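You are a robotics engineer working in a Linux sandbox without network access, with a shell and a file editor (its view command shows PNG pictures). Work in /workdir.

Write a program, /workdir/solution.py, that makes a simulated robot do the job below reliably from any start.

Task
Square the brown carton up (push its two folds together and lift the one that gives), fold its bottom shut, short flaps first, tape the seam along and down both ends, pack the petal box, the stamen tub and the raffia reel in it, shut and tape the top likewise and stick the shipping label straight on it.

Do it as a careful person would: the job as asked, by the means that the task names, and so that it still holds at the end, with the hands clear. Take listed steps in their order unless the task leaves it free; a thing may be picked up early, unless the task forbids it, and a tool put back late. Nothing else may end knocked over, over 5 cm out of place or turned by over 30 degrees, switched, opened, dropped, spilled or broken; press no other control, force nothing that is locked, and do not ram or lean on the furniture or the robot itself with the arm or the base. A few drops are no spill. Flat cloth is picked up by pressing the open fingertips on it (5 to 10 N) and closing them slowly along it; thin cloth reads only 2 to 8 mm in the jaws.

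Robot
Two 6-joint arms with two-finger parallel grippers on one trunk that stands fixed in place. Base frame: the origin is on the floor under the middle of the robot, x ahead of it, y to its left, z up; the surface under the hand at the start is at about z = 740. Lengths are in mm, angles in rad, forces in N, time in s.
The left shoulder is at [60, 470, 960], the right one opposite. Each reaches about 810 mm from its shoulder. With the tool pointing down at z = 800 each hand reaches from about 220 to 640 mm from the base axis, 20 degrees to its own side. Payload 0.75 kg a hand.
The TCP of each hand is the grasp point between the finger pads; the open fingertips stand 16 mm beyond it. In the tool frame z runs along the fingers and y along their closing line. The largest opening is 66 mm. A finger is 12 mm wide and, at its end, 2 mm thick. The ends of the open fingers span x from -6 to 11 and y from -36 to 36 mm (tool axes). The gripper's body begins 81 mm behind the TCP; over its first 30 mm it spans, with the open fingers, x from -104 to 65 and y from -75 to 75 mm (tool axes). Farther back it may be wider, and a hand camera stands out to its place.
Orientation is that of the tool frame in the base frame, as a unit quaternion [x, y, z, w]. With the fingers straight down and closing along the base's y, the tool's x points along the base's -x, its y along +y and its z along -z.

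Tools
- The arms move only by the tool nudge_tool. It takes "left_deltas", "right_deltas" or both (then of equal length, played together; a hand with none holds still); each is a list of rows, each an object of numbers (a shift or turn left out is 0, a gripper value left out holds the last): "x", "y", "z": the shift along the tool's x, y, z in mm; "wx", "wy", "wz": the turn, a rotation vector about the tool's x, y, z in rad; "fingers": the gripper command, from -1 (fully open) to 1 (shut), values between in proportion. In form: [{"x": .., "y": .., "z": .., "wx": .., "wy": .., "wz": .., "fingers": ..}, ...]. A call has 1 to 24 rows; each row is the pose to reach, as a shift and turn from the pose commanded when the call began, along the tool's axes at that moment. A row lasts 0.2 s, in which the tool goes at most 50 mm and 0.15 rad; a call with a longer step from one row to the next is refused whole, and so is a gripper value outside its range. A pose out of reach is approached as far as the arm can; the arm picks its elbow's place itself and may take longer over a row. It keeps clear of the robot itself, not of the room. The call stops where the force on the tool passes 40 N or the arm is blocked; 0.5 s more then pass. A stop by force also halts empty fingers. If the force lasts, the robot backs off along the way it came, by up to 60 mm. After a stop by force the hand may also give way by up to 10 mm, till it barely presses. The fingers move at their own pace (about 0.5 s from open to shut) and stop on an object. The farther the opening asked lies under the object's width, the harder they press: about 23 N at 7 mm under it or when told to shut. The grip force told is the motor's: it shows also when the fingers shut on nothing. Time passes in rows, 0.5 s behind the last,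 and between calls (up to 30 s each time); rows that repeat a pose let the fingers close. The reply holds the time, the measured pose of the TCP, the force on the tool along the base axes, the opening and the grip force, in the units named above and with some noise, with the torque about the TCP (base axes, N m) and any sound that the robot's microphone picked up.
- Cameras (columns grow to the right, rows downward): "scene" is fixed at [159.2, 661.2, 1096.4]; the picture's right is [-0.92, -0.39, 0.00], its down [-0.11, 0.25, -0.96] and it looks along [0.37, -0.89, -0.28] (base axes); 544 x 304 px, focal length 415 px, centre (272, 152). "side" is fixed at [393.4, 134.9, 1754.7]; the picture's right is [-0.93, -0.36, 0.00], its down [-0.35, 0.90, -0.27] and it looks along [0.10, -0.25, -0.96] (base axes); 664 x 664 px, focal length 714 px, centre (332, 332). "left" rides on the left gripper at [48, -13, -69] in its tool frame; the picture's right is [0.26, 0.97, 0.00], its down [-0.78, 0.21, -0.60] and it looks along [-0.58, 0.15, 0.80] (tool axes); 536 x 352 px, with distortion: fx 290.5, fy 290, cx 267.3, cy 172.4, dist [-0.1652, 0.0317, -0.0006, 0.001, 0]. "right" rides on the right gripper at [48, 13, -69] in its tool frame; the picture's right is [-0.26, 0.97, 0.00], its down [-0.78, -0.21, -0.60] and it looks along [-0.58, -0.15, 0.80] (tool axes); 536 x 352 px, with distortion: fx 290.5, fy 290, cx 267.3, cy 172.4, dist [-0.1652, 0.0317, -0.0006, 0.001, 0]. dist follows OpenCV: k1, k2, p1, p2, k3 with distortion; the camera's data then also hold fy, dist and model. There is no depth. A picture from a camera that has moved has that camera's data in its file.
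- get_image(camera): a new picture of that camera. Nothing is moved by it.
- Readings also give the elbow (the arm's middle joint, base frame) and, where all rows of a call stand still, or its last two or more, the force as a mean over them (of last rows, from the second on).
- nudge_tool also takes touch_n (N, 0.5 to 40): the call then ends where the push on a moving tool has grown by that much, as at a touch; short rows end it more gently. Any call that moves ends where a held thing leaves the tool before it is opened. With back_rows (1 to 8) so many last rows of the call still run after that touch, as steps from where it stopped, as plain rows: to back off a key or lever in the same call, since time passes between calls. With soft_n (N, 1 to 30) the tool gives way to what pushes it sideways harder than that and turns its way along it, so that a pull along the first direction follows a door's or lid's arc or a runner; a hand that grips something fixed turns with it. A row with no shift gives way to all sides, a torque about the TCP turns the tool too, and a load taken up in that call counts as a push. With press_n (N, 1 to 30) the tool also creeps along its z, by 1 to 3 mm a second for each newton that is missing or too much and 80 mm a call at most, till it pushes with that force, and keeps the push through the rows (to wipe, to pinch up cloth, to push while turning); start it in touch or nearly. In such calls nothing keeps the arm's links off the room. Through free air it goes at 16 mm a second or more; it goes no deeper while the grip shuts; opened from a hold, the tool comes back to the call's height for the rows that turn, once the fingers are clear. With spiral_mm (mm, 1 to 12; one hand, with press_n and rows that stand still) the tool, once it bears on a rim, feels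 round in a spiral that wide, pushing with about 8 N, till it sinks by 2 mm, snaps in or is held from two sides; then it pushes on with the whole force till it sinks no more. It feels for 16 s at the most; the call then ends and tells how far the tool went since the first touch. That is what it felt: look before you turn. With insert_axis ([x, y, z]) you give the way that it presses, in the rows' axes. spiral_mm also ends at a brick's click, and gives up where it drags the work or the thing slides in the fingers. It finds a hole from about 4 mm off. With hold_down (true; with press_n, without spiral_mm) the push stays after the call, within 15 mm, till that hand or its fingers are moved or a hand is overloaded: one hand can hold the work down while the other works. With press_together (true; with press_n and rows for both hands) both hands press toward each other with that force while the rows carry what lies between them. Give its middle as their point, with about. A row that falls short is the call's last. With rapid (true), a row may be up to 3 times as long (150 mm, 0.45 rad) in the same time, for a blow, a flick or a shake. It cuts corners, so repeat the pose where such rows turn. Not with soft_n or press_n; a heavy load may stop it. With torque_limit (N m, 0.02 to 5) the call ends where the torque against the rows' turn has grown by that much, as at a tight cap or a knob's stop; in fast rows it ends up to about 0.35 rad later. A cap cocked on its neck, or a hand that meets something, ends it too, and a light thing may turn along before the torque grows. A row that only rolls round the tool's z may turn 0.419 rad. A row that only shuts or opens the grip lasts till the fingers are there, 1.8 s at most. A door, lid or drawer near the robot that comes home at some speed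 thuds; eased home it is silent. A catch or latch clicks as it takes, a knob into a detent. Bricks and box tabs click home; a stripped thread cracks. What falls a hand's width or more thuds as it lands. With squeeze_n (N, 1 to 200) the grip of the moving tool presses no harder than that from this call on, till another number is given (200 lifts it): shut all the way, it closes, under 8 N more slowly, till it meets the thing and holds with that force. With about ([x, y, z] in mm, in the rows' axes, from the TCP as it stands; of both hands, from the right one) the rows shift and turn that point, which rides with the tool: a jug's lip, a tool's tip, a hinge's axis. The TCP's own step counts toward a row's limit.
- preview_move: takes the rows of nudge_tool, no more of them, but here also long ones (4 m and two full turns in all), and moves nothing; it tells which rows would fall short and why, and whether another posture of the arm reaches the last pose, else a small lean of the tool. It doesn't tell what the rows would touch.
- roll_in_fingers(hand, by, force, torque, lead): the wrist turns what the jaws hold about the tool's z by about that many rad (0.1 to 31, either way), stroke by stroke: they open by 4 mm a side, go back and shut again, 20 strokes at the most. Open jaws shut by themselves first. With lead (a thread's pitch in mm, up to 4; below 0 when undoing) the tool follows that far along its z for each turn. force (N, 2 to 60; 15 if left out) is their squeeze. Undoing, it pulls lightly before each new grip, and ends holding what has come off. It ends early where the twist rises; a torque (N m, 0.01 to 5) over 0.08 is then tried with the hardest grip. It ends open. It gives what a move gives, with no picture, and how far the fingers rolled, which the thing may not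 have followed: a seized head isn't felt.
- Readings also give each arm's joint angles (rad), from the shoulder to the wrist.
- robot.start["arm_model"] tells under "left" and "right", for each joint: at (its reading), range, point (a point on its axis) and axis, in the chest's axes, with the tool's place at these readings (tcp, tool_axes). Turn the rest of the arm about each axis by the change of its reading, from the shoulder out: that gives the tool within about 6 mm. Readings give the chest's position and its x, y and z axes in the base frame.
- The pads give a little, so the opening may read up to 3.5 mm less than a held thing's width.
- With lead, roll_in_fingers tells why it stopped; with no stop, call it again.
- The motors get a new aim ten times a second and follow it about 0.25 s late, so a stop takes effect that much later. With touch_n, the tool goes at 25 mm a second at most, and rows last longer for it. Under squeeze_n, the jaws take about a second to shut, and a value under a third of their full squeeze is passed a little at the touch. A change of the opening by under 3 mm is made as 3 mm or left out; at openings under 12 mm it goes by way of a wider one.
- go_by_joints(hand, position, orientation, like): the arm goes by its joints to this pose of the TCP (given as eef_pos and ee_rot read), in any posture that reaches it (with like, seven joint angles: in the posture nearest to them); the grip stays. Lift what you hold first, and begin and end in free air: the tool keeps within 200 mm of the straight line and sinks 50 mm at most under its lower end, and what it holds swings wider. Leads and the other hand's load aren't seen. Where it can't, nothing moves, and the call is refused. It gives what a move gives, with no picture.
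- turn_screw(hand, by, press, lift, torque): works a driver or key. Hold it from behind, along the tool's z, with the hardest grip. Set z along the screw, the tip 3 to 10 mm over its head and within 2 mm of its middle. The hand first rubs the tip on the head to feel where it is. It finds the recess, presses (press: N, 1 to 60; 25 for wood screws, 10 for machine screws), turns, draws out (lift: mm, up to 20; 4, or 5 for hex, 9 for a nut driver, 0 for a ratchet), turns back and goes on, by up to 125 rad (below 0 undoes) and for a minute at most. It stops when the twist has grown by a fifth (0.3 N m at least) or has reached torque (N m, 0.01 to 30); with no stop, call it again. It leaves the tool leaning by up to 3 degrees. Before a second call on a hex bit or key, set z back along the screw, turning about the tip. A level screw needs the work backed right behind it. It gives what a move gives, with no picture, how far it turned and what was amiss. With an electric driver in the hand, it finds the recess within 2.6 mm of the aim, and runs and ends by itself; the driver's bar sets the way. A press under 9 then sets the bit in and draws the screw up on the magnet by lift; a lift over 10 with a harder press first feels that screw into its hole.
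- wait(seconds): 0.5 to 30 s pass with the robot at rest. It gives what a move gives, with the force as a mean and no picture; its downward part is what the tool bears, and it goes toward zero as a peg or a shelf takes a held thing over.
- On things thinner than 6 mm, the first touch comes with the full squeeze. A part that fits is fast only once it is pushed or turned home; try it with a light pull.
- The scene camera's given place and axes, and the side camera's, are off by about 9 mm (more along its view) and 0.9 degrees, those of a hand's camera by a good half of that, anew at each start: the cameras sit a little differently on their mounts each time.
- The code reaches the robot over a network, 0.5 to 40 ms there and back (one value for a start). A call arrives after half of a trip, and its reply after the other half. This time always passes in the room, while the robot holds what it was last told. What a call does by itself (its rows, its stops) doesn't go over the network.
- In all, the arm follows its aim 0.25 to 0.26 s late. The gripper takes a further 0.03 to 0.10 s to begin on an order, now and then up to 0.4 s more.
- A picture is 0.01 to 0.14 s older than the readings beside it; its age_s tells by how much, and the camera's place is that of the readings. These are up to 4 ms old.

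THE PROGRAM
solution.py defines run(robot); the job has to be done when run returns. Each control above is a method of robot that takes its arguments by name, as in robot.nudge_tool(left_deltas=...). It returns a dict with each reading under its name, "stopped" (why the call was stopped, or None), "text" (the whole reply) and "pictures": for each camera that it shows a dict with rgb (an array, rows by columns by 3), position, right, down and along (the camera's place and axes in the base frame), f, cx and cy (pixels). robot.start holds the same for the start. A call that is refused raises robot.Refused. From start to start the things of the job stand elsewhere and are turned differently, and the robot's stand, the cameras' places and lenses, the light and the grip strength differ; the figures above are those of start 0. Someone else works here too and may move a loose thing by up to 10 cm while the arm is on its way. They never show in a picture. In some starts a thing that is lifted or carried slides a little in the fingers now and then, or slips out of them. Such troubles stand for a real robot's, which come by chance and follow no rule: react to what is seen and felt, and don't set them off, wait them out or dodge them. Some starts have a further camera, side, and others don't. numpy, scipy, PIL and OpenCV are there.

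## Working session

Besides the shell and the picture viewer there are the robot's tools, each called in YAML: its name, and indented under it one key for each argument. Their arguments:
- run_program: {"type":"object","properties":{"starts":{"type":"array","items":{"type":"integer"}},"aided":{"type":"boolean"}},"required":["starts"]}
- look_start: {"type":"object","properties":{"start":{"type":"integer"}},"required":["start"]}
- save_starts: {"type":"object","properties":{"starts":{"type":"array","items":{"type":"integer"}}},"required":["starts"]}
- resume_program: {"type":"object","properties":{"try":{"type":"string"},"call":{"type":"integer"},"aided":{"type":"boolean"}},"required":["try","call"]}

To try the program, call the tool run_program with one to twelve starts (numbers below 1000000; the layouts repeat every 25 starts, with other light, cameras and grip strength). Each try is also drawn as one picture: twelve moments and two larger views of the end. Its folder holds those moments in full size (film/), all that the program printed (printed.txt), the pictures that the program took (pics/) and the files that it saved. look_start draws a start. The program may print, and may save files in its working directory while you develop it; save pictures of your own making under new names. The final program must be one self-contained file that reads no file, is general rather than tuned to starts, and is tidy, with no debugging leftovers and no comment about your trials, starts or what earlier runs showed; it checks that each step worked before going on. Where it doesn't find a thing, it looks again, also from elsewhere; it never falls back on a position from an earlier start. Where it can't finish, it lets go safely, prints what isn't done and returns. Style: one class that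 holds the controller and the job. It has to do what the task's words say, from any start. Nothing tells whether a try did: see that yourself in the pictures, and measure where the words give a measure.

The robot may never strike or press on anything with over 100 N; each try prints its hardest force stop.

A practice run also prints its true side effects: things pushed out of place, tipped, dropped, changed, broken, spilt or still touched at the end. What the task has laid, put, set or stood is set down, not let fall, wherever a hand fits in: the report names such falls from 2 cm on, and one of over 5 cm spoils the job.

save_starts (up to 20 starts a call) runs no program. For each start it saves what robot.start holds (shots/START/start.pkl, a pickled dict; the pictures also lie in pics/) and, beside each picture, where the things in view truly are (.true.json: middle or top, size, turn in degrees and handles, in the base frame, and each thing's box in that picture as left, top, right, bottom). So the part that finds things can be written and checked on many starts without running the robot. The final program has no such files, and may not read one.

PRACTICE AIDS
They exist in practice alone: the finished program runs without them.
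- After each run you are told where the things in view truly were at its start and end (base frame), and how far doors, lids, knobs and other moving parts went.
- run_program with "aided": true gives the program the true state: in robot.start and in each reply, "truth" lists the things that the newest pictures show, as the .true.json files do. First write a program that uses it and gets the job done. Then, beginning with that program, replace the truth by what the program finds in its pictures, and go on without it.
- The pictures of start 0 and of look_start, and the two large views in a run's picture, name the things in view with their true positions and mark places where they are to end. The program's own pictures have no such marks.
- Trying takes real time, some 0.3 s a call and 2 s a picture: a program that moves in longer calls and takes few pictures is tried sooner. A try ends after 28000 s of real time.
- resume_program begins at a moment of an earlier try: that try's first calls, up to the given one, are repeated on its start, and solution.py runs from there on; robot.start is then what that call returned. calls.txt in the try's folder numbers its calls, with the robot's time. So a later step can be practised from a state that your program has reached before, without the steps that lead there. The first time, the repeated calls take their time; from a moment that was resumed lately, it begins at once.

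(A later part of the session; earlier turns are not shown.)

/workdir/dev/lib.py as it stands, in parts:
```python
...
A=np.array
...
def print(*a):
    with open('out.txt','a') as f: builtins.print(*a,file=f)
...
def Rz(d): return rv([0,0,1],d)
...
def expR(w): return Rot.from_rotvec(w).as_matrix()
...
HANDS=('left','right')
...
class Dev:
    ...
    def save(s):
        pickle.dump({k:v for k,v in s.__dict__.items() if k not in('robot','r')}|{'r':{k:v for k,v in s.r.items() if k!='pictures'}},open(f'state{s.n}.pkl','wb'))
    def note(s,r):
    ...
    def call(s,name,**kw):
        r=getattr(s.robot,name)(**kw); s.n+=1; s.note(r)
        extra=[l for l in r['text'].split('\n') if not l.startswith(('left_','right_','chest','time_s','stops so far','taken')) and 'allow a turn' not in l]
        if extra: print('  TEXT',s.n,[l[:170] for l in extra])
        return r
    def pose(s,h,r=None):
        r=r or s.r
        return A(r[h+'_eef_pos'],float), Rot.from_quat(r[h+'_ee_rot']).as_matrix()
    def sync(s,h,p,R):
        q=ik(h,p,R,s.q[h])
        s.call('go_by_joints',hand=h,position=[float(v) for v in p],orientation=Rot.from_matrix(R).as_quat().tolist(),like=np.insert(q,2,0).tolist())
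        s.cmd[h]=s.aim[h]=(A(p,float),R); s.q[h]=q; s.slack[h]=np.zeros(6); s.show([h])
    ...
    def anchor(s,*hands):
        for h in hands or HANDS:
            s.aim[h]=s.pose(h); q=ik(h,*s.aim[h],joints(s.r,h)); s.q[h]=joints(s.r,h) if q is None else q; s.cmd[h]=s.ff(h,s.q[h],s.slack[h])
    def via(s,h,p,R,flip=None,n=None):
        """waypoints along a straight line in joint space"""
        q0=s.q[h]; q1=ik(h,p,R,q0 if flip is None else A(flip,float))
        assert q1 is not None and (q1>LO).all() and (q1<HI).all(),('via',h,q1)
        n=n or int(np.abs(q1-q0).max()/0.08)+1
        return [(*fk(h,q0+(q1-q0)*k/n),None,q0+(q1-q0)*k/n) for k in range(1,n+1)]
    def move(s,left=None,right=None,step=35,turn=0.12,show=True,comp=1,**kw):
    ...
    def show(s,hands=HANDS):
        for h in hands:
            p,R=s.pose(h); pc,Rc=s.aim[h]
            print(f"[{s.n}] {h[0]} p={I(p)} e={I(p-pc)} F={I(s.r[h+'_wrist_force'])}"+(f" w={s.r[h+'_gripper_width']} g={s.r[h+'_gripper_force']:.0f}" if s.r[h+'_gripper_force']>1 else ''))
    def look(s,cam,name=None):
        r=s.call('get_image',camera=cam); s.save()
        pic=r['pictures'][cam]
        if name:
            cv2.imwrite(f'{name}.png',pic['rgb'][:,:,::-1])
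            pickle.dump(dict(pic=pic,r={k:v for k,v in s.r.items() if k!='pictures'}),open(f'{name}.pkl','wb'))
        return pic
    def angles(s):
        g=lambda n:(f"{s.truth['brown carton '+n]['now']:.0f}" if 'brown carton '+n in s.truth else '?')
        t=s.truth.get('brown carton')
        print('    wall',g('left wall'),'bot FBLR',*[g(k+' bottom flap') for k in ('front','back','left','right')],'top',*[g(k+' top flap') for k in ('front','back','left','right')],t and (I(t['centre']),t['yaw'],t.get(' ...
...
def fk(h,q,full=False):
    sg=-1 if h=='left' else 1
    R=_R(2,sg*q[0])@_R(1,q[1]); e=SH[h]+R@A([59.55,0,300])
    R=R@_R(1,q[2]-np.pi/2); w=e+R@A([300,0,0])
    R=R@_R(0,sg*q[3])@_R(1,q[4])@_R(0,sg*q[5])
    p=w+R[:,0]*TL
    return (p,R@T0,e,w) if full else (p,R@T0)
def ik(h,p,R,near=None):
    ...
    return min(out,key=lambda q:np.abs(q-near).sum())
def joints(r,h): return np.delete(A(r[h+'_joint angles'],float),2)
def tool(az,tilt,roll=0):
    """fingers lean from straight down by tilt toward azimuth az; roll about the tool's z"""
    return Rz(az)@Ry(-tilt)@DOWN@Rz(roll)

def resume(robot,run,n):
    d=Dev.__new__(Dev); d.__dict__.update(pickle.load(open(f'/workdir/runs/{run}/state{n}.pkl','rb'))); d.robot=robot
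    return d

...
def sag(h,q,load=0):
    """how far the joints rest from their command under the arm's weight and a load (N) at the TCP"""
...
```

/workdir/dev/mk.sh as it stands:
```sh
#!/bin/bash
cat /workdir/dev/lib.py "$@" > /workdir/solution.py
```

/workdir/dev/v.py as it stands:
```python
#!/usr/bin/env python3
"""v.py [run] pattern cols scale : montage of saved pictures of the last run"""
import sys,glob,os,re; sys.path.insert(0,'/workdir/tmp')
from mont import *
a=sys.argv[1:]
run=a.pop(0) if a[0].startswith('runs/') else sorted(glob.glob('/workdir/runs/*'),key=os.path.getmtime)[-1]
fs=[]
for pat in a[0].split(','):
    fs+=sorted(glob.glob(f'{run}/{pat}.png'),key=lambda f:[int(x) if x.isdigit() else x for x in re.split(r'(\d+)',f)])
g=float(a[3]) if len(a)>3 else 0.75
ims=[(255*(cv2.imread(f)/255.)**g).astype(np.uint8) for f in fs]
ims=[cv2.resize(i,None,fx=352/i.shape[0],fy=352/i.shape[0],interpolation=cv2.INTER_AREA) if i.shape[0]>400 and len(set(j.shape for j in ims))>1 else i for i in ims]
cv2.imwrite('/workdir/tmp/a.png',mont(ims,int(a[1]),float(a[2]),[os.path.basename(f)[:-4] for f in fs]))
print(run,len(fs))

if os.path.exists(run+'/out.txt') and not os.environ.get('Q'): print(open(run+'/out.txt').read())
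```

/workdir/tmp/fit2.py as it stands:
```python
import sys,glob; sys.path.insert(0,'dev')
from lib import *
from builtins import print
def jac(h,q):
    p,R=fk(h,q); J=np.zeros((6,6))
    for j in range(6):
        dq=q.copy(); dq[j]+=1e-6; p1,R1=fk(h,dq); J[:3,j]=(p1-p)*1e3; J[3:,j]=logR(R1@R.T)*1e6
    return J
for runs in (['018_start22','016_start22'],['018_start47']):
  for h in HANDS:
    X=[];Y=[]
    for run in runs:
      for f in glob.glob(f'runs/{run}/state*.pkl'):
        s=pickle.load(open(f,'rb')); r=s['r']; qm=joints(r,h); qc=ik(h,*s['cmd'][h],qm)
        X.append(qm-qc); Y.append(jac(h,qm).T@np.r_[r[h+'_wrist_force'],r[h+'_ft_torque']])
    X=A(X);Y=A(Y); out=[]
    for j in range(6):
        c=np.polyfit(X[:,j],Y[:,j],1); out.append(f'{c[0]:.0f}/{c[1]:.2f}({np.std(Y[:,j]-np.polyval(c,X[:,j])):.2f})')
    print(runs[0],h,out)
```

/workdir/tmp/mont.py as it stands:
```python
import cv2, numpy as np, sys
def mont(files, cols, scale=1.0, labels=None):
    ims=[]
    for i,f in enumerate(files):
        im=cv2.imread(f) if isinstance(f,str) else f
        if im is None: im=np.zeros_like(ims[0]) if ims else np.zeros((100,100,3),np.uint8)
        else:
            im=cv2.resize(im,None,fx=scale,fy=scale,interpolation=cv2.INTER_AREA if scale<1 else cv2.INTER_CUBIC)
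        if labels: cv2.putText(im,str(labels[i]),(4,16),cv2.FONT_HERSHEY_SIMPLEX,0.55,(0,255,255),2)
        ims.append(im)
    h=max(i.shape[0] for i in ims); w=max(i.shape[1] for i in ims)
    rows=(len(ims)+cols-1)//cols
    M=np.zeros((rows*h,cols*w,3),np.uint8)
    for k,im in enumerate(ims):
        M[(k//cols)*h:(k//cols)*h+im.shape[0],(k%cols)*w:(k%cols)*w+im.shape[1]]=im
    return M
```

```bash
cd /workdir; cat runs/021_start9/out.txt
```

```text
[1] r p=350,-393,943 e=0,0,-8 F=7,-1,0
19 -2,1,-1 -4,0,-2 F -4,0,4 dq 2,1,6,-9,-3,5 [0.06, 0.08, 0.12]
16 -1,1,-1 -4,1,-1 F -5,-1,3 dq 2,2,6,-11,1,9 [0.11, 0.06, 0.08]
13 1,1,0 -3,0,-1 F -4,0,4 dq 2,-1,4,-8,-1,1 [0.13, 0.08, 0.1]
10 0,1,-1 -4,0,-2 F -4,0,4 dq 2,1,6,-7,-1,-2 [0.15, 0.07, 0.08]
7 1,1,-1 -3,0,-2 F -5,0,3 dq 2,4,5,-4,0,-2 [0.15, 0.02, 0.1]
4 2,1,1 -3,0,0 F -9,-2,12 dq 2,-3,3,-14,2,8 [-0.06, 0.1, -0.04]
1 2,1,4 -2,0,3 F -16,-6,26 dq 0,-13,4,-25,5,16 [-0.41, 0.24, -0.08]
(3, 0) 3,-2,4 -2,-3,3 F -17,-13,30 dq -13,-11,2,-30,9,12 [-0.22, 0.4, 0.1]
  TEXT 11 ['stopped in row 1 (right hand): the force on the tool passed its limit at 46 N (the readings are from after the stop); the commanded pose is now the measured one']
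(6, 0) 0,0,0 -4,0,-5 F 0,1,0 dq 0,15,4,-3,-5,2 [-0.15, -0.05, -0.08]
(0, 0) 3,1,4 6,1,4 F 2,-1,15 dq 2,-13,-9,-4,4,4 [0.17, 0.04, 0.16]
(-6, 0) 2,6,4 3,6,4 F 3,9,12 dq 20,-11,-3,9,2,8 [0.12, -0.11, -0.07]
[15] r p=348,-302,1045 e=-2,-2,-5 F=-6,-4,-3
[16] r p=419,-113,946 e=-3,-5,-7 F=-6,-5,-1
19 -1,1,-1 -3,-2,-6 F 0,-1,2 dq 1,11,2,0,6,3 [-0.11, 0.14, 0.0]
16 -2,1,-1 -3,-2,-6 F -1,-1,3 dq 1,11,2,0,6,3 [-0.11, 0.18, -0.02]
13 -1,1,1 -3,-2,-4 F -2,-2,6 dq 1,6,3,0,5,5 [-0.15, 0.19, -0.01]
10 -1,2,4 -2,-1,-2 F -2,-3,9 dq 3,1,4,0,5,5 [-0.17, 0.24, 0.0]
7 0,3,7 -2,-1,1 F -4,-4,11 dq 3,-6,5,-2,7,5 [-0.19, 0.25, -0.02]
4 0,4,10 -2,-1,4 F -6,-8,16 dq 3,-12,6,-2,11,5 [-0.16, 0.23, -0.01]
1 1,4,13 -1,0,6 F -10,-10,20 dq 3,-19,6,-2,13,5 [-0.24, 0.28, 0.02]
-2 2,6,16 -1,1,9 F -11,-12,21 dq 3,-22,3,-2,17,5 [-0.26, 0.29, -0.03]
(3, 0) 5,6,16 1,0,7 F -8,-12,17 dq -2,-16,2,3,8,-5 [0.02, 0.04, -0.04]
(6, 0) 6,5,16 2,-1,7 F -10,-12,18 dq -7,-16,5,5,7,-10 [0.04, -0.04, -0.05]
(0, 0) 6,11,16 -1,7,-5 F 6,10,7 dq 13,20,-20,-7,-1,12 [-0.07, 0.08, -0.01]
(-6, 0) 4,13,16 -3,9,-5 F 6,11,7 dq 17,20,-18,-7,-2,16 [-0.07, 0.1, 0.0]
[31] r p=354,-298,1040 e=4,2,-10 F=7,5,2
[32] l p=469,140,945 e=-2,5,-8 F=-8,4,-2
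19 1,0,1 -1,2,-5 F 2,-1,3 dq -1,11,0,-2,0,0 [0.08, 0.12, -0.09]
16 0,0,0 -1,2,-6 F 3,-1,2 dq 0,10,2,-5,-2,3 [0.07, 0.18, -0.1]
13 -1,1,-1 -3,3,-7 F -1,0,2 dq 0,11,4,-7,-1,3 [0.07, 0.17, -0.09]
10 -1,1,-1 -3,3,-8 F 0,0,2 dq 0,12,5,-6,-1,3 [0.08, 0.14, -0.07]
7 -2,1,-2 -4,3,-9 F -3,3,3 dq 0,13,6,-7,3,6 [0.08, 0.14, -0.06]
4 -2,1,0 -4,4,-7 F -5,5,5 dq 0,9,8,-9,5,7 [0.08, 0.11, -0.07]
1 -2,1,2 -5,4,-5 F -13,8,10 dq 0,5,8,-11,10,10 [0.16, -0.05, 0.03]
-2 -2,1,5 -5,4,-2 F -16,14,16 dq 0,-1,7,-11,20,13 [0.18, -0.05, 0.05]
-5 -1,1,8 -5,4,0 F -15,13,20 dq -1,-7,7,-11,23,15 [0.36, 0.42, -0.05]
-8 -1,1,11 -5,4,3 F -19,15,24 dq -1,-11,10,-11,28,16 [0.4, 0.24, 0.03]
(3, 0) -1,-2,11 -7,0,-4 F -7,4,18 dq 9,8,-4,-10,23,19 [0.33, 0.45, -0.07]
(6, 0) -1,-5,12 -10,-2,-11 F -1,0,11 dq 14,21,-2,-7,14,13 [0.22, 0.34, -0.04]
(0, 0) 0,0,11 -5,6,1 F -20,17,21 dq -3,-14,24,-9,8,9 [0.24, 0.19, 0.1]
(-6, 0) 2,4,11 -2,9,1 F -18,19,21 dq -11,-15,22,-7,9,7 [0.27, 0.13, 0.07]
[49] l p=353,297,1040 e=3,-3,-10 F=6,-4,2 w=0.0 g=18
```

```bash
cd /workdir; cat > tmp/fit3.py <<'E'
exec(open('tmp/fit2.py').read().split('for runs')[0])
L=pickle.load(open('runs/021_start9/log.pkl','rb'))
for lo,hi in ((0,8),(11,23),(23,40)):
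  l=L[lo:hi]; h=l[0]['h']
  X=A([x['qm']-x['qc'] for x in l]); Y=A([jac(h,x['qm']).T@np.r_[x['F'],x['M']] for x in l]); out=[]
  for j in range(6):
    c=np.polyfit(X[:,j],Y[:,j],1); out.append(f'{c[0]:.0f}/{c[1]:.2f}({np.std(Y[:,j]-np.polyval(c,X[:,j])):.2f}|{Y[:,j].std():.2f})')
  print(h,out)
  if lo==23: print(np.c_[X*1e3,Y])
E
python3 tmp/fit3.py
```

```text
right ['180/-0.04(0.25|0.92)', '321/-0.56(0.48|1.90)', '-553/4.93(0.76|1.12)', '36/-0.10(0.09|0.33)', '101/0.99(0.27|0.46)', '9/-0.04(0.04|0.07)']
right ['120/-0.41(0.28|0.77)', '87/-4.58(1.75|2.16)', '275/-1.09(0.73|2.47)', '-29/-0.02(0.05|0.11)', '245/-1.36(0.63|1.41)', '-2/0.03(0.01|0.02)']
left ['77/-0.13(0.43|0.60)', '138/-4.12(1.96|2.48)', '229/-0.57(1.15|2.09)', '39/0.25(0.34|0.36)', '132/0.82(1.41|1.91)', '10/-0.04(0.05|0.07)']
[[ -1.   11.2  -0.3  -2.    0.4   0.3  -0.2  -1.6  -1.3   0.1  -0.3  -0. ]
 [ -0.   10.2   1.9  -4.6  -2.3   3.4  -0.7  -1.7  -1.5   0.1  -0.4  -0. ]
 [ -0.   11.2   4.4  -6.5  -1.    3.5   0.3  -0.9  -0.2   0.1   0.3  -0. ]
 [ -0.   12.2   5.2  -6.4  -0.7   2.6   0.3  -0.6  -0.2   0.1   0.2  -0. ]
 [ -0.   13.1   6.4  -7.4   2.5   5.6  -0.2  -0.6   0.8  -0.2   0.9  -0. ]
 [ -0.    8.9   7.8  -9.3   4.7   6.7  -0.1  -1.3   1.2  -0.2   1.4  -0. ]
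 [ -0.    4.7   7.6 -11.2   9.8   9.8   0.9  -2.2   3.   -0.2   2.9   0. ]
 [ -0.   -0.5   6.7 -11.2  19.8  12.8  -0.1  -4.2   3.4  -0.4   3.9   0. ]
 [ -1.   -6.8   7.1 -11.1  22.8  14.9  -0.3  -5.8   2.4  -0.2   4.    0.1]
 [ -1.  -11.2   9.8 -11.1  27.7  15.9   0.1  -7.2   2.8  -0.2   4.7   0.1]
 [  8.9   8.2  -3.5 -10.   23.4  18.5   0.6  -7.6  -1.5   0.6   2.    0.1]
 [ 14.   20.6  -1.9  -6.8  14.1  13.1   0.3  -5.1  -2.1   0.6   0.6   0.1]
 [ -3.1 -14.2  24.   -9.2   7.6   8.9  -0.5  -5.8   3.9  -0.4   4.8   0.2]
 [-11.1 -15.2  22.4  -7.4   9.    6.8  -1.7  -5.9   3.7  -0.8   4.6   0.1]]
```

```bash
cd /workdir; cat > tmp/tab.py <<'E'
import json,glob,pickle
T={}
for s in range(25):
    t={}
    for f in glob.glob(f'shots/{s}/**/*.true.json',recursive=True):
        j=json.load(open(f)); j=j if isinstance(j,list) else j.get('things',j)
        for x in j: t[x['name']]=x
    T[s]=t
    g=lambda n,y=True:(('%4d,%4d'%tuple(t[n]['centre'][:2]))+(',%4d'%t[n]['yaw'] if y else '')) if n in t else '?'.ljust(14 if y else 9)
    print('%2d'%s,'C',g('brown carton'),'F',g('label feeder'),'P',g('petal box'),'T',g('stamen tub',0),'R',g('raffia reel',0),'G',g('red tape gun'),'L',g('carton leaflet'))
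pickle.dump(T,open('tmp/layouts.pkl','wb'))
E
python3 tmp/tab.py
```

```text
 0 C  514,-193,-102 F  641, 105, -88 P  454, 122, -87 T  497, 229 R  535, 112 G ?              L ?             
 1 C  392,-128, -73 F ?              P  318, 168, 165 T  459, 186 R  439,  83 G ?              L ?             
 2 C  435,-215, -90 F  575,  55, -90 P  303,  22, 111 T  425, 115 R  425,  15 G ?              L ?             
 3 C  535,-165, -90 F ?              P  419,  85, -38 T  525, 165 R  525,  65 G  560,-570,   0 L ?             
 4 C  481,-191, -87 F  557, 146, -56 P  329, 209,-116 T  429, 209 R  428, 103 G ?              L ?             
 5 C  434,-282, -63 F  616,  55, -89 P  373,  84, -75 T  506, 104 R  495,   5 G  516,-620, -14 L ?             
 6 C  499,-199, -75 F  588,  56, -89 P  378,   9, -88 T  474, 130 R  483,  28 G ?              L ?             
 7 C  458,-187, -89 F  592,  88, -70 P  320, 163, -93 T  453, 169 R  391,  57 G ?              L ?             
 8 C  395,-196, -91 F ?              P  302,  76, -77 T  408, 180 R  400,  84 G ?              L ?             
 9 C  433, -36,-104 F  583, 296,-118 P  319, 286,-106 T  453, 343 R  442, 235 G ?              L  776, -47, -77
10 C  485,-115, -90 F  625, 155, -90 P  375, 160, -90 T  475, 215 R  475, 115 G  510,-519,   0 L ?             
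11 C  516, -50, -86 F  647, 198,-103 P  415, 263, 158 T  525, 265 R  496, 138 G ?              L ?             
12 C  476, -81, -79 F  578, 155,-100 P  322, 149,  53 T  442, 265 R  455, 192 G ?              L  805,-189, -82
13 C  484, -89, -86 F  606, 140, -53 P  368, 180, -25 T  475, 215 R  480,  81 G ?              L ?             
14 C  447,-156, -88 F  604, 130, -98 P  325, 169, 121 T  452, 214 R  452, 108 G ?              L ?             
15 C  500,-205,-105 F  654, 135,-109 P  368, 117, 111 T  462, 167 R  485,  91 G ?              L ?             
16 C  403,-209, -60 F  541,  60, -89 P  317, 122, 140 T  433, 101 R  391,  -3 G ?              L  757,-319, -83
17 C  507,-146, -96 F  598, 161, -77 P  370, 206,  87 T  475, 244 R  468, 142 G ?              L ?             
18 C  388,-218, -90 F  528, 119, -88 P  321, 102,-147 T  401, 213 R  427,  90 G ?              L  751,-230, -90
19 C  385,-165, -90 F  525, 105, -90 P  304,  60,  82 T  375, 165 R  375,  65 G ?              L  720,-225, -90
20 C  489,-201, -79 F  661, 139,-108 P  418,  42,-170 T  502, 156 R  532,  41 G ?              L ?             
21 C  452,-134, -65 F  551, 122,-103 P  323,  82, -92 T  422, 165 R  426,  85 G  468,-564,  10 L ?             
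22 C  435, -15, -90 F  575, 255, -90 P  327, 303,-109 T  425, 315 R  425, 215 G  460,-419,   0 L ?             
23 C  531,-194, -94 F  607, 100, -60 P  375, 174, -63 T  474, 159 R  475,  39 G ?              L ?             
24 C  435,-107, -82 F  612, 192, -96 P  359, 204, -75 T  497, 254 R  448, 132 G ?              L ?             
```

```bash
cd /workdir; python3 - <<'E'
s=open('dev/lib.py').read()
s=s.replace("    def via(s,","""    def F(s,h): return A(s.r[h+'_wrist_force'],float)
    def touch(s,dirs,force,step=3,far=45,base=None):
        base=base or {h:-s.F(h)@v for h,v in dirs.items()}; dirs=dict(dirs)
        for k in range(int(far/step)):
            s.move(**{h:(s.aim[h][0]+step*A(v),None) for h,v in dirs.items()},show=False)
            dirs={h:v for h,v in dirs.items() if -s.F(h)@v-base[h]<force}
            if not dirs or s.r['stopped']: break
        s.show(base); return not dirs
    def via(s,""")
open('dev/lib.py','w').write(s)
E
cat > dev/e8.py <<'E'
def run(robot):
    d=Dev(robot)
    t=d.truth['brown carton']; c=A([*t['centre'][:2],740.]); th=t['yaw']+90; C=Rz(th)
    W=lambda x,y,z: c+C@A([x,y,z])
    tip=A([0,0,16.]); dz={'left':0,'right':0}
    RL=tool(th-80,30,90); RR=tool(th+90,15,-90)
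    def L(y,z,R=RL): return (W(0,y,z+dz['left'])-R@tip,R,1)
    def Rr(y,z,R=RR): return (W(0,y,z+dz['right'])-R@tip,R,1)
    print(ik('left',*L(135,0)[:2]),ik('right',*Rr(-300,0)[:2]))
    d.sync('left',*L(135,200)[:2]); d.sync('right',*Rr(-305,200)[:2])
    d.move(left=[L(135,50),L(135,35)],right=[Rr(-305,50),Rr(-305,35)],step=25); d.anchor()
    d.move(left=L(135,16),right=Rr(-305,16),step=10)
    dn=A([0,0,-1.]); d.touch(dict(left=dn,right=dn),5)
    for h in HANDS:
        p,R=d.pose(h); dz[h]=(p+R@tip)[2]-740
    print(dz); d.anchor()
    d.move(left=L(131,2),right=Rr(-301,2),step=5)
    y=0
    for k in range(14):
        y+=3; d.move(left=L(128-y,2),right=Rr(-298+y,2))
        f=(d.F('left')-d.F('right'))@C[:,1]/2
        if f>20: break
    d.look('scene','a0'); d.angles()
    d.move(right=Rr(-298+y+4,40),step=5); d.look('scene','a1'); d.angles()
    if d.truth['brown carton left wall']['now']<5: return
    S=lambda a:np.sin(np.radians(a)); K=lambda a:np.cos(np.radians(a))
    LF=lambda a:L(-120+240*K(a)+2,max(2,240*S(a)-2)); RF=lambda b:Rr(-120-170*K(b)+2,170*S(b)-2)
    d.move(left=[LF(0)]*3,right=[RF(20),RF(30),RF(40)],step=10); d.look('scene','a2'); d.angles()
    k=3
    for hold in (0.5,30):
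        d.move(right=[RF(50),RF(60)],step=10); d.call('wait',seconds=hold); d.look('scene',f'a{k}'); d.angles(); k+=1
        d.move(right=[RF(40),RF(20),RF(5)],step=10); d.look('scene',f'a{k}'); d.angles(); k+=1
        d.move(right=[RF(20),RF(40)],step=10,show=False)
E
dev/mk.sh dev/e8.py
```

```text
(no output)
```

run_program:
  starts: [9]
  aided: true

```text
start 9: the program crashed; ended at 7 s after 2 calls; force stops 0; side effects: none; picture: runs/022_start9/film.png
truly, at the start (base frame, mm): brown carton middle [433.0, -36.0, 742.0], turned -104.0 degrees; petal box middle [319.0, 286.0, 760.0], turned -106.0 degrees; brown carton inside top [390.0, -25.0, 828.0], turned -104.0 degrees; stamen tub middle [453.0, 343.0, 769.0], turned -90.0 degrees; raffia reel middle [442.0, 235.0, 765.0], turned -84.0 degrees; shipping label middle [560.0, 308.0, 815.0], turned -118.0 degrees; brown carton left bottom flap middle [354.0, 19.0, 749.0], turned to 0.0 degrees (shut 90.0, open 0.0); brown carton front bottom flap middle [342.0, -14.0, 742.0], turned to 0.0 degrees (shut 90.0, open 0.0); brown carton left wall middle [441.0, -2.0, 749.0], turned to 2.0 degrees (shut 90.0, open 0.0); brown carton back bottom flap middle [302.0, -179.0, 752.0], turned to 0.0 degrees (shut 90.0, open 0.0); brown carton back wall middle [393.0, -201.0, 752.0], turned to 178.0 degrees (shut 90.0, open 0.0); brown carton left top flap middle [529.0, -23.0, 749.0], turned to 0.0 degrees (shut 90.0, open 0.0); brown carton front top flap middle [524.0, -58.0, 742.0], turned to 0.0 degrees (shut 90.0, open 0.0); brown carton back top flap middle [484.0, -223.0, 752.0], turned to 0.0 degrees (shut 90.0, open 0.0); label feeder middle [583.0, 296.0, 777.0], turned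 -118.0 degrees; carton leaflet middle [776.0, -47.0, 873.0], turned -77.0 degrees
truly, at the end (base frame, mm): brown carton middle [433.0, -36.0, 742.0], turned -104.0 degrees; petal box middle [319.0, 286.0, 760.0], turned -106.0 degrees; brown carton inside top [390.0, -25.0, 828.0], turned -104.0 degrees; stamen tub middle [453.0, 343.0, 769.0], turned -90.0 degrees; raffia reel middle [442.0, 235.0, 765.0], turned -84.0 degrees; shipping label middle [560.0, 308.0, 815.0], turned -118.0 degrees; brown carton left wall middle [441.0, -2.0, 749.0], turned to 2.0 degrees (shut 90.0, open 0.0); brown carton right wall middle [384.0, -235.0, 745.0], turned to 2.0 degrees (shut 90.0, open 0.0); brown carton back wall middle [393.0, -201.0, 752.0], turned to 178.0 degrees (shut 90.0, open 0.0); brown carton left bottom flap middle [354.0, 19.0, 749.0], turned to 0.0 degrees (shut 90.0, open 0.0); brown carton left top flap middle [529.0, -23.0, 749.0], turned to 0.0 degrees (shut 90.0, open 0.0); brown carton right bottom flap middle [297.0, -214.0, 745.0], turned to -0.0 degrees (shut 90.0, open 0.0); brown carton back bottom flap middle [302.0, -179.0, 752.0], turned to 0.0 degrees (shut 90.0, open 0.0); brown carton back top flap middle [484.0, -223.0, 752.0], turned to 0.0 degrees (shut 90.0, open 0.0); brown carton front bottom flap middle [342.0, -14.0, 742.0], turned to 0.0 degrees (shut 90.0, open 0.0); brown carton front top flap middle [524.0, -58.0, 742.0], turned to 0.0 degrees (shut 90.0, open 0.0)
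truly, parts that move: brown carton left bottom flap turns from 90 (shut) to 0 (open) degrees: 0 at the start, 0 to 0 on the way, 0 at the end; brown carton front bottom flap turns from 90 (shut) to 0 (open) degrees: 0 at the start, 0 to 0 on the way, 0 at the end; brown carton left wall turns from 90 (shut) to 0 (open) degrees: 2 at the start, 2 to 2 on the way, 2 at the end; brown carton back bottom flap turns from 90 (shut) to 0 (open) degrees: 0 at the start, 0 to 0 on the way, 0 at the end; brown carton back wall turns from 90 (shut) to 0 (open) degrees: 178 at the start, 178 to 178 on the way, 178 at the end; brown carton left top flap turns from 90 (shut) to 0 (open) degrees: 0 at the start, 0 to 0 on the way, 0 at the end; brown carton front top flap turns from 90 (shut) to 0 (open) degrees: 0 at the start, 0 to 0 on the way, 0 at the end; brown carton back top flap turns from 90 (shut) to 0 (open) degrees: 0 at the start, 0 to 0 on the way, 0 at the end
Traceback (most recent call last):
  File "solution.py", line 199, in run
    d.move(left=[L(135,50),L(135,35)],right=[Rr(-305,50),Rr(-305,35)],step=25); d.anchor()
    ~~~~~~^^^^^^^^^^^^^^^^^^^^^^^^^^^^^^^^^^^^^^^^^^^^^^^^^^^^^^^^^^^^^^^^^^^^
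  File "solution.py", line 88, in move
    assert q is not None and (q>LO).all() and (q<HI).all(),('reach',h,aim[0],q)
           ^^^^^^^^^^^^^^^^^^^^^^^^^^^^^^^^^^^^^^^^^^^^^^^
AssertionError: ('reach', 'left', array([466.2, 103. , 788.9]), array([ 0.6,  0.8,  1.4,  0.7,  0.8, -3.1]))
```

```bash
cd /workdir; python3 dev/v.py 'a*' 4 0.7
```

```text
Traceback (most recent call last):
  File "/workdir/dev/v.py", line 13, in <module>
    cv2.imwrite('/workdir/tmp/a.png',mont(ims,int(a[1]),float(a[2]),[os.path.basename(f)[:-4] for f in fs]))
                                     ~~~~^^^^^^^^^^^^^^^^^^^^^^^^^^^^^^^^^^^^^^^^^^^^^^^^^^^^^^^^^^^^^^^^^^
  File "/workdir/tmp/mont.py", line 11, in mont
    h=max(i.shape[0] for i in ims); w=max(i.shape[1] for i in ims)
ValueError: max() iterable argument is empty
```

```bash
cd /workdir; cat > dev/mock.py <<'E'
"""kinematic dry run of solution.py: mock.py start | mock.py run call"""
import sys,os,pickle,glob,runpy,traceback,numpy as np
from scipy.spatial.transform import Rotation as Rot
sys.path.insert(0,'/workdir/dev')
import lib
from lib import fk,ik,joints,HANDS,A,expR,sag
class Mock:
    class Refused(Exception): pass
    def __init__(s,r,truth):
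        s.r={k:v for k,v in r.items() if k!='pictures'}; s.start={**r,'truth':truth}; s.truth=truth
        s.q={h:joints(r,h) for h in HANDS}; s.cmd={h:fk(h,s.q[h]-sag(h,s.q[h])) for h in HANDS}
    def reply(s):
        r=dict(s.r); r.update(stopped=None,text='',pictures={},truth=s.truth)
        for h in HANDS:
            q=ik(h,*s.cmd[h],s.q[h])
            if q is not None: s.q[h]=q+sag(h,q)
            p,R=fk(h,s.q[h]); r[h+'_eef_pos']=p.tolist(); r[h+'_ee_rot']=Rot.from_matrix(R).as_quat().tolist(); r[h+'_joint angles']=np.insert(s.q[h],2,0).tolist()
            r[h+'_wrist_force']=[0,0,max(0,3*(760-p[2]))]
        return r
    def nudge_tool(s,**kw):
        for h in HANDS:
            rows=kw.get(h+'_deltas')
            if not rows: continue
            assert len(rows)<=24
            p,R=s.cmd[h]
            for o in rows:
                s.cmd[h]=(p+R@A([o.get(k,0) for k in 'xyz']),R@expR([o.get(k,0) for k in('wx','wy','wz')]))
                q=ik(h,*s.cmd[h],s.q[h]); s.q[h]=s.q[h] if q is None else q
        return s.reply()
    def go_by_joints(s,hand,position,orientation,like=None):
        s.cmd[hand]=(A(position),Rot.from_quat(orientation).as_matrix()); s.q[hand]=np.delete(A(like),2); return s.reply()
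    def wait(s,seconds): return s.reply()
    def get_image(s,camera): return dict(text='',stopped=None,pictures={camera:dict(rgb=np.zeros((8,8,3),np.uint8))})
if len(sys.argv)==2:
    r=pickle.load(open(f'/workdir/shots/{sys.argv[1]}/start.pkl','rb')); truth=list(pickle.load(open('/workdir/tmp/layouts.pkl','rb'))[int(sys.argv[1])%25].values())
else:
    st=pickle.load(open(glob.glob(f'/workdir/runs/{sys.argv[1]}*/state{sys.argv[2]}.pkl')[0],'rb')); r=st['r']; truth=list(st['truth'].values())
os.makedirs('/tmp/mock',exist_ok=True); os.chdir('/tmp/mock'); open('out.txt','w').close()
try: runpy.run_path('/workdir/solution.py')['run'](Mock(r,truth)); print('mock ok')
except Exception: print(''.join(traceback.format_exc().splitlines(True)[-9:]))
if os.environ.get('V'): print(open('out.txt').read())
E
sed -i 's/RL=tool(th-80,30,90); RR=tool(th+90,15,-90)/RL=tool(th-80,30,-90); RR=tool(th+90,15,90)/; s/if d.truth\[.brown carton left wall.\]\[.now.\]<5: return/if d.truth["brown carton left wall"]["now"]<5 and d.r["text"]: return/' dev/e8.py; dev/mk.sh dev/e8.py; python3 dev/mock.py 9; head -1 /tmp/mock/out.txt
```

```text
mock ok
[0.6 0.8 1.4 0.7 0.7 0. ] [ 0.3  0.4  2.3  0.6  0.4 -0. ]
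```

run_program:
  starts: [9]
  aided: true

```text
start 9: the program ran to its end; ended at 72 s after 38 calls; force stops 0; side effects: carton left is still touched; picture: runs/023_start9/film.png
truly, at the start (base frame, mm): brown carton middle [433.0, -36.0, 742.0], turned -104.0 degrees; petal box middle [319.0, 286.0, 760.0], turned -106.0 degrees; brown carton inside top [390.0, -25.0, 828.0], turned -104.0 degrees; stamen tub middle [453.0, 343.0, 769.0], turned -90.0 degrees; raffia reel middle [442.0, 235.0, 765.0], turned -84.0 degrees; shipping label middle [560.0, 308.0, 815.0], turned -118.0 degrees; brown carton left bottom flap middle [354.0, 19.0, 749.0], turned to 0.0 degrees (shut 90.0, open 0.0); brown carton front bottom flap middle [342.0, -14.0, 742.0], turned to 0.0 degrees (shut 90.0, open 0.0); brown carton left wall middle [441.0, -2.0, 749.0], turned to 2.0 degrees (shut 90.0, open 0.0); brown carton back bottom flap middle [302.0, -179.0, 752.0], turned to 0.0 degrees (shut 90.0, open 0.0); brown carton back wall middle [393.0, -201.0, 752.0], turned to 178.0 degrees (shut 90.0, open 0.0); brown carton left top flap middle [529.0, -23.0, 749.0], turned to 0.0 degrees (shut 90.0, open 0.0); brown carton front top flap middle [524.0, -58.0, 742.0], turned to 0.0 degrees (shut 90.0, open 0.0); brown carton back top flap middle [484.0, -223.0, 752.0], turned to 0.0 degrees (shut 90.0, open 0.0); label feeder middle [583.0, 296.0, 777.0], turned -118.0 degrees; carton leaflet middle [776.0, -47.0, 873.0], turned -77.0 degrees
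truly, at the end (base frame, mm): brown carton middle [432.0, -29.0, 742.0], turned -104.0 degrees; petal box middle [319.0, 286.0, 760.0], turned -106.0 degrees; brown carton inside top [389.0, -19.0, 829.0], turned -104.0 degrees; stamen tub middle [453.0, 343.0, 769.0], turned -90.0 degrees; raffia reel middle [442.0, 235.0, 765.0], turned -84.0 degrees; shipping label middle [560.0, 308.0, 815.0], turned -118.0 degrees; brown carton left wall middle [441.0, 8.0, 767.0], turned to 14.7 degrees (shut 90.0, open 0.0); brown carton back wall middle [394.0, -189.0, 789.0], turned to 165.3 degrees (shut 90.0, open 0.0); brown carton left top flap middle [528.0, -13.0, 767.0], turned to 0.0 degrees (shut 90.0, open 0.0); brown carton left bottom flap middle [354.0, 29.0, 767.0], turned to 0.0 degrees (shut 90.0, open 0.0); brown carton right bottom flap middle [297.0, -206.0, 763.0], turned to -0.0 degrees (shut 90.0, open 0.0); brown carton back top flap middle [485.0, -211.0, 789.0], turned to 0.0 degrees (shut 90.0, open 0.0); brown carton back bottom flap middle [302.0, -167.0, 789.0], turned to 0.0 degrees (shut 90.0, open 0.0); brown carton front top flap middle [523.0, -51.0, 742.0], turned to 0.1 degrees (shut 90.0, open 0.0); brown carton front bottom flap middle [341.0, -8.0, 742.0], turned to -0.0 degrees (shut 90.0, open 0.0); label feeder middle [583.0, 296.0, 777.0], turned -118.0 degrees
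truly, parts that move: brown carton left bottom flap turns from 90 (shut) to 0 (open) degrees: 0 at the start, 0 to 0 on the way, 0 at the end; brown carton front bottom flap turns from 90 (shut) to 0 (open) degrees: 0 at the start, 0 to 0 on the way, -0 at the end; brown carton left wall turns from 90 (shut) to 0 (open) degrees: 2 at the start, 2 to 57.8 on the way, 14.7 at the end; brown carton back bottom flap turns from 90 (shut) to 0 (open) degrees: 0 at the start, 0 to 0 on the way, 0 at the end; brown carton back wall turns from 90 (shut) to 0 (open) degrees: 178 at the start, 122.2 to 178 on the way, 165.3 at the end; brown carton left top flap turns from 90 (shut) to 0 (open) degrees: 0 at the start, 0 to 0 on the way, 0 at the end; brown carton front top flap turns from 90 (shut) to 0 (open) degrees: 0 at the start, 0 to 0.2 on the way, 0.1 at the end; brown carton back top flap turns from 90 (shut) to 0 (open) degrees: 0 at the start, 0 to 0 on the way, 0 at the end
```

```bash
cd /workdir; python3 dev/v.py 'a*' 4 0.7
```

```text
/workdir/runs/023_start9 7
[0.6 0.8 1.4 0.7 0.7 0. ] [ 0.3  0.4  2.3  0.6  0.4 -0. ]
[1] l p=464,108,946 e=-3,5,-8 F=-7,5,0
[2] r p=358,-336,946 e=-1,0,-9 F=6,3,0
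[3] l p=466,103,791 e=-1,0,3 F=2,-2,3 w=0.0 g=18
[3] r p=358,-336,792 e=-1,0,1 F=3,0,3 w=0.0 g=18
[4] l p=465,104,769 e=-1,1,-1 F=-7,3,3 w=0.0 g=18
[4] r p=358,-336,772 e=0,0,0 F=2,0,3 w=0.0 g=19
[12] l p=469,101,752 e=3,-2,6 F=-6,5,8 w=0.0 g=18
[12] r p=358,-336,752 e=-1,-1,2 F=-6,-8,19 w=0.0 g=19
{'left': np.float64(-1.8012353240224002), 'right': np.float64(-3.158796469141066)}
[13] l p=469,101,752 e=4,2,-2 F=6,0,0 w=0.0 g=18
[13] r p=360,-331,754 e=0,1,0 F=-4,-2,3 w=0.0 g=19
[14] l p=464,94,753 e=0,1,-1 F=-6,6,4 w=0.0 g=18
[14] r p=360,-325,752 e=0,1,-2 F=-7,-4,5 w=0.0 g=19
[15] l p=464,94,752 e=1,3,-2 F=-8,10,8 w=0.0 g=18
[15] r p=362,-322,752 e=1,1,-2 F=-5,-2,2 w=0.0 g=19
[16] l p=464,92,752 e=2,4,-2 F=-7,9,7 w=0.0 g=18
[16] r p=363,-319,752 e=1,2,-2 F=-4,-2,3 w=0.0 g=19
[17] l p=464,90,752 e=3,5,-2 F=-7,10,8 w=0.0 g=18
[17] r p=364,-317,752 e=1,1,-2 F=-5,-4,3 w=0.0 g=19
[18] l p=465,88,752 e=4,7,-2 F=-5,11,7 w=0.0 g=18
[18] r p=365,-316,752 e=1,-1,-2 F=-8,-7,8 w=0.0 g=19
[19] l p=466,88,753 e=6,9,-1 F=-5,12,9 w=0.0 g=18
[19] r p=365,-316,752 e=1,-4,-2 F=-12,-12,11 w=0.0 g=19
[20] l p=468,87,752 e=8,11,-2 F=-5,15,10 w=0.0 g=18
[20] r p=365,-316,752 e=0,-8,-2 F=-16,-18,16 w=0.0 g=19
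[21] l p=471,86,753 e=12,14,-1 F=-6,17,11 w=0.0 g=18
[21] r p=366,-316,752 e=0,-11,-2 F=-21,-23,21 w=0.0 g=19
    wall 2 bot FBLR 0 0 0 ? top 0 0 0 ? ('437,-35,742', -104.0, 0)
[23] r p=367,-313,783 e=0,-11,-9 F=-5,-18,-5 w=0.0 g=18
    wall 13 bot FBLR 0 0 0 -0 top 0 0 0 ? ('438,-34,742', -104.0, 0)
[25] l p=474,104,753 e=11,13,-1 F=7,6,3 w=0.0 g=18
[25] r p=376,-291,854 e=4,-10,-6 F=-4,-13,-3 w=0.0 g=19
    wall 5 bot FBLR 0 0 0 -0 top 0 0 0 ? ('441,-15,770', -104.0, 13)
[27] r p=384,-239,893 e=2,-2,-4 F=-6,-6,-1 w=0.0 g=19
    wall 58 bot FBLR 0 0 0 -0 top 0 0 0 -0 ('433,-26,744', -104.0, 1)
[30] r p=364,-318,762 e=1,0,-3 F=2,1,3 w=0.0 g=19
    wall 15 bot FBLR 0 0 0 -0 top 0 0 0 -0 ('432,-28,742', -104.0, 0)
[33] r p=385,-236,895 e=2,0,-3 F=-5,-4,0 w=0.0 g=19
    wall 15 bot FBLR 0 0 0 -0 top 0 0 0 -0 ('432,-29,742', -104.0, 0)
[36] r p=364,-319,762 e=1,0,-4 F=2,1,3 w=0.0 g=19
    wall 15 bot FBLR 0 0 0 -0 top 0 0 0 -0 ('432,-29,742', -104.0, 0)
```

```bash
cd /workdir; cat > dev/e10.py <<'E'
def run(robot):
    d=resume(robot,'023_start9',33)
    t=d.truth['brown carton']; c=A([*t['centre'][:2],740.]); th=t['yaw']+90; C=Rz(th)
    W=lambda x,y,z: c+C@A([x,y,z])
    tip=A([0,0,16.]); dz={'left':-2,'right':-3}
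    RL=d.aim['left'][1]; RR=d.aim['right'][1]
    def L(y,z,R=RL): return (W(0,y,z+dz['left'])-R@tip,R,1)
    def Rr(y,z,R=RR): return (W(0,y,z+dz['right'])-R@tip,R,1)
    for h in HANDS:
        p,R=d.pose(h); print(C.T@(p+R@tip-c))
    S=lambda a:np.sin(np.radians(a)); K=lambda a:np.cos(np.radians(a))
    LF=lambda a:L(-120+240*K(a)+2,max(2,240*S(a)-4)); RF=lambda b:Rr(-120-165*K(b)-2,165*S(b)-2)
    k=0
    for a,b in ((0,70),(15,70),(30,70),(45,70),(60,72),(70,75),(45,65),(20,55),(0,50),(0,30)):
        d.move(left=LF(a),right=RF(b),step=10); d.look('scene',f'a{k}'); d.angles(); k+=1
E
dev/mk.sh dev/e10.py; python3 dev/mock.py 023 33
```

```text
mock ok
```

resume_program:
  try: "023_start9"
  call: 33
  aided: true

```text
start 9: the program ran to its end; ended at 54 s after 20 calls; force stops 0; side effects: none; picture: runs/024_start9/film.png
truly, at the start (base frame, mm): brown carton middle [433.0, -36.0, 742.0], turned -104.0 degrees; petal box middle [319.0, 286.0, 760.0], turned -106.0 degrees; brown carton inside top [390.0, -25.0, 828.0], turned -104.0 degrees; stamen tub middle [453.0, 343.0, 769.0], turned -90.0 degrees; raffia reel middle [442.0, 235.0, 765.0], turned -84.0 degrees; shipping label middle [560.0, 308.0, 815.0], turned -118.0 degrees; brown carton left bottom flap middle [354.0, 19.0, 749.0], turned to 0.0 degrees (shut 90.0, open 0.0); brown carton front bottom flap middle [342.0, -14.0, 742.0], turned to 0.0 degrees (shut 90.0, open 0.0); brown carton left wall middle [441.0, -2.0, 749.0], turned to 2.0 degrees (shut 90.0, open 0.0); brown carton back bottom flap middle [302.0, -179.0, 752.0], turned to 0.0 degrees (shut 90.0, open 0.0); brown carton back wall middle [393.0, -201.0, 752.0], turned to 178.0 degrees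 (shut 90.0, open 0.0); brown carton left top flap middle [529.0, -23.0, 749.0], turned to 0.0 degrees (shut 90.0, open 0.0); brown carton front top flap middle [524.0, -58.0, 742.0], turned to 0.0 degrees (shut 90.0, open 0.0); brown carton back top flap middle [484.0, -223.0, 752.0], turned to 0.0 degrees (shut 90.0, open 0.0); label feeder middle [583.0, 296.0, 777.0], turned -118.0 degrees; carton leaflet middle [776.0, -47.0, 873.0], turned -77.0 degrees
truly, at the end (base frame, mm): brown carton middle [432.0, -29.0, 742.0], turned -104.0 degrees; petal box middle [319.0, 286.0, 760.0], turned -106.0 degrees; brown carton inside top [389.0, -18.0, 828.0], turned -104.0 degrees; stamen tub middle [453.0, 343.0, 769.0], turned -90.0 degrees; raffia reel middle [442.0, 235.0, 765.0], turned -84.0 degrees; shipping label middle [560.0, 308.0, 815.0], turned -118.0 degrees; brown carton left wall middle [441.0, 8.0, 767.0], turned to 14.7 degrees (shut 90.0, open 0.0); brown carton right wall middle [385.0, -226.0, 763.0], turned to 14.7 degrees (shut 90.0, open 0.0); brown carton back wall middle [394.0, -189.0, 789.0], turned to 165.3 degrees (shut 90.0, open 0.0); brown carton left top flap middle [529.0, -13.0, 767.0], turned to 0.0 degrees (shut 90.0, open 0.0); brown carton right top flap middle [472.0, -247.0, 763.0], turned to -0.0 degrees (shut 90.0, open 0.0); brown carton left bottom flap middle [354.0, 30.0, 767.0], turned to 0.0 degrees (shut 90.0, open 0.0); brown carton right bottom flap middle [297.0, -205.0, 763.0], turned to -0.0 degrees (shut 90.0, open 0.0); brown carton back top flap middle [485.0, -211.0, 789.0], turned to 0.0 degrees (shut 90.0, open 0.0); brown carton back bottom flap middle [303.0, -167.0, 789.0], turned to 0.0 degrees (shut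 90.0, open 0.0); brown carton front top flap middle [524.0, -51.0, 742.0], turned to 0.2 degrees (shut 90.0, open 0.0)
truly, parts that move: brown carton left bottom flap turns from 90 (shut) to 0 (open) degrees: 0 at the start, 0 to 0 on the way, 0 at the end; brown carton front bottom flap turns from 90 (shut) to 0 (open) degrees: 0 at the start, 0 to 0 on the way, 0 at the end; brown carton left wall turns from 90 (shut) to 0 (open) degrees: 2 at the start, 2 to 57.8 on the way, 14.7 at the end; brown carton back bottom flap turns from 90 (shut) to 0 (open) degrees: 0 at the start, 0 to 0 on the way, 0 at the end; brown carton back wall turns from 90 (shut) to 0 (open) degrees: 178 at the start, 122.2 to 178 on the way, 165.3 at the end; brown carton left top flap turns from 90 (shut) to 0 (open) degrees: 0 at the start, 0 to 0 on the way, 0 at the end; brown carton front top flap turns from 90 (shut) to 0 (open) degrees: 0 at the start, 0 to 0.2 on the way, 0.2 at the end; brown carton back top flap turns from 90 (shut) to 0 (open) degrees: 0 at the start, 0 to 0 on the way, 0 at the end
```

```bash
cd /workdir; python3 dev/v.py 'a*' 4 0.7
```

```text
/workdir/runs/024_start9 10
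[  2.8 119.3  -0.8]
[   5.  -208.4  139.4]
[34] l p=462,96,752 e=0,-1,-1 F=7,-7,-1 w=0.0 g=19
[34] r p=389,-206,904 e=1,0,-2 F=-5,-5,0 w=0.0 g=19
    wall 15 bot FBLR 0 0 0 -0 top 0 0 0 -0 ('432,-29,742', -104.0, 0)
[36] l p=459,90,801 e=-1,1,-9 F=1,-1,-4 w=0.0 g=17
[36] r p=390,-206,904 e=2,1,-2 F=-6,-4,-1 w=0.0 g=19
    wall 15 bot FBLR 0 0 0 -0 top 0 0 0 -0 ('432,-29,742', -104.0, 0)
[38] l p=452,67,858 e=-2,1,-10 F=-1,0,-4 w=0.0 g=18
[38] r p=390,-205,904 e=2,1,-2 F=-4,-4,0 w=0.0 g=19
    wall 15 bot FBLR 0 0 0 -0 top 0 0 0 -0 ('432,-29,742', -104.0, 0)
[40] l p=444,28,909 e=-1,-1,-8 F=-5,4,-3 w=0.0 g=18
[40] r p=390,-205,904 e=2,1,-2 F=-5,-2,0 w=0.0 g=19
    wall 15 bot FBLR 0 0 0 -0 top 0 0 0 -0 ('432,-29,742', -104.0, 0)
[42] l p=433,-19,950 e=0,0,-5 F=-9,8,-3 w=0.0 g=18
[42] r p=390,-200,905 e=1,1,-2 F=-5,-5,-1 w=0.0 g=19
    wall 15 bot FBLR 0 0 0 -0 top 0 0 0 -0 ('432,-29,742', -104.0, 0)
[44] l p=424,-56,968 e=0,0,-5 F=-9,12,-3 w=0.0 g=19
[44] r p=394,-192,908 e=3,1,-2 F=-7,-4,0 w=0.0 g=19
    wall 15 bot FBLR 0 0 0 -0 top 0 0 0 -0 ('432,-29,742', -104.0, 0)
[46] l p=446,30,907 e=1,1,-11 F=9,-8,-2 w=0.0 g=18
[46] r p=386,-219,896 e=1,0,-4 F=7,6,-1 w=0.0 g=19
    wall 15 bot FBLR 0 0 0 -0 top 0 0 0 -0 ('432,-29,742', -104.0, 0)
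[48] l p=458,84,824 e=-1,1,-6 F=1,-1,3 w=0.0 g=18
[48] r p=380,-244,882 e=1,0,-3 F=6,4,-1 w=0.0 g=19
    wall 15 bot FBLR 0 0 0 -0 top 0 0 0 -0 ('432,-29,742', -104.0, 0)
[50] l p=460,98,752 e=-2,0,-2 F=-4,4,10 w=0.0 g=18
[50] r p=378,-254,874 e=2,0,-3 F=6,4,-1 w=0.0 g=20
    wall 15 bot FBLR 0 0 0 -0 top 0 0 0 -0 ('432,-29,742', -104.0, 0)
[52] l p=461,98,752 e=-1,0,-2 F=-6,4,13 w=0.0 g=18
[52] r p=368,-290,830 e=1,0,-3 F=2,0,3 w=0.0 g=19
    wall 15 bot FBLR 0 0 0 -0 top 0 0 0 -0 ('432,-29,742', -104.0, 0)
```

View /workdir/tmp/a.png

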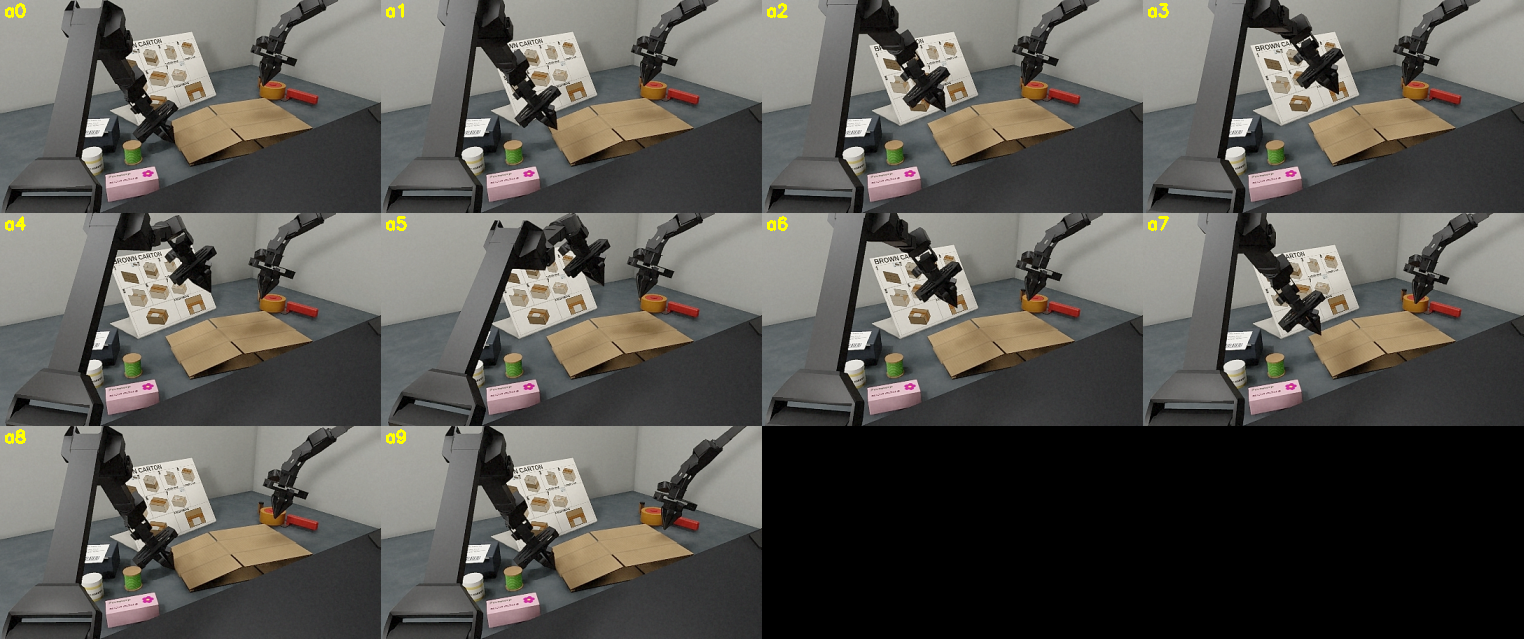

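```bash
cd /workdir; python3 - <<'E'
s=open('dev/e10.py').read()
s=s.replace("'023_start9',33","'023_start9',27").replace("t=d.truth","d.look('scene'); t=d.truth")
s=s.replace("    k=0\n","""    k=0
    d.call('wait',seconds=30); d.call('wait',seconds=30)
    for b in (45,30,20,12,30,45): d.move(right=RF(b),step=8,show=False); d.look('scene'); d.angles()
""").replace("165","160")
open('dev/e10.py','w').write(s)
E
dev/mk.sh dev/e10.py; python3 dev/mock.py 023 27
```

```text
mock ok
```

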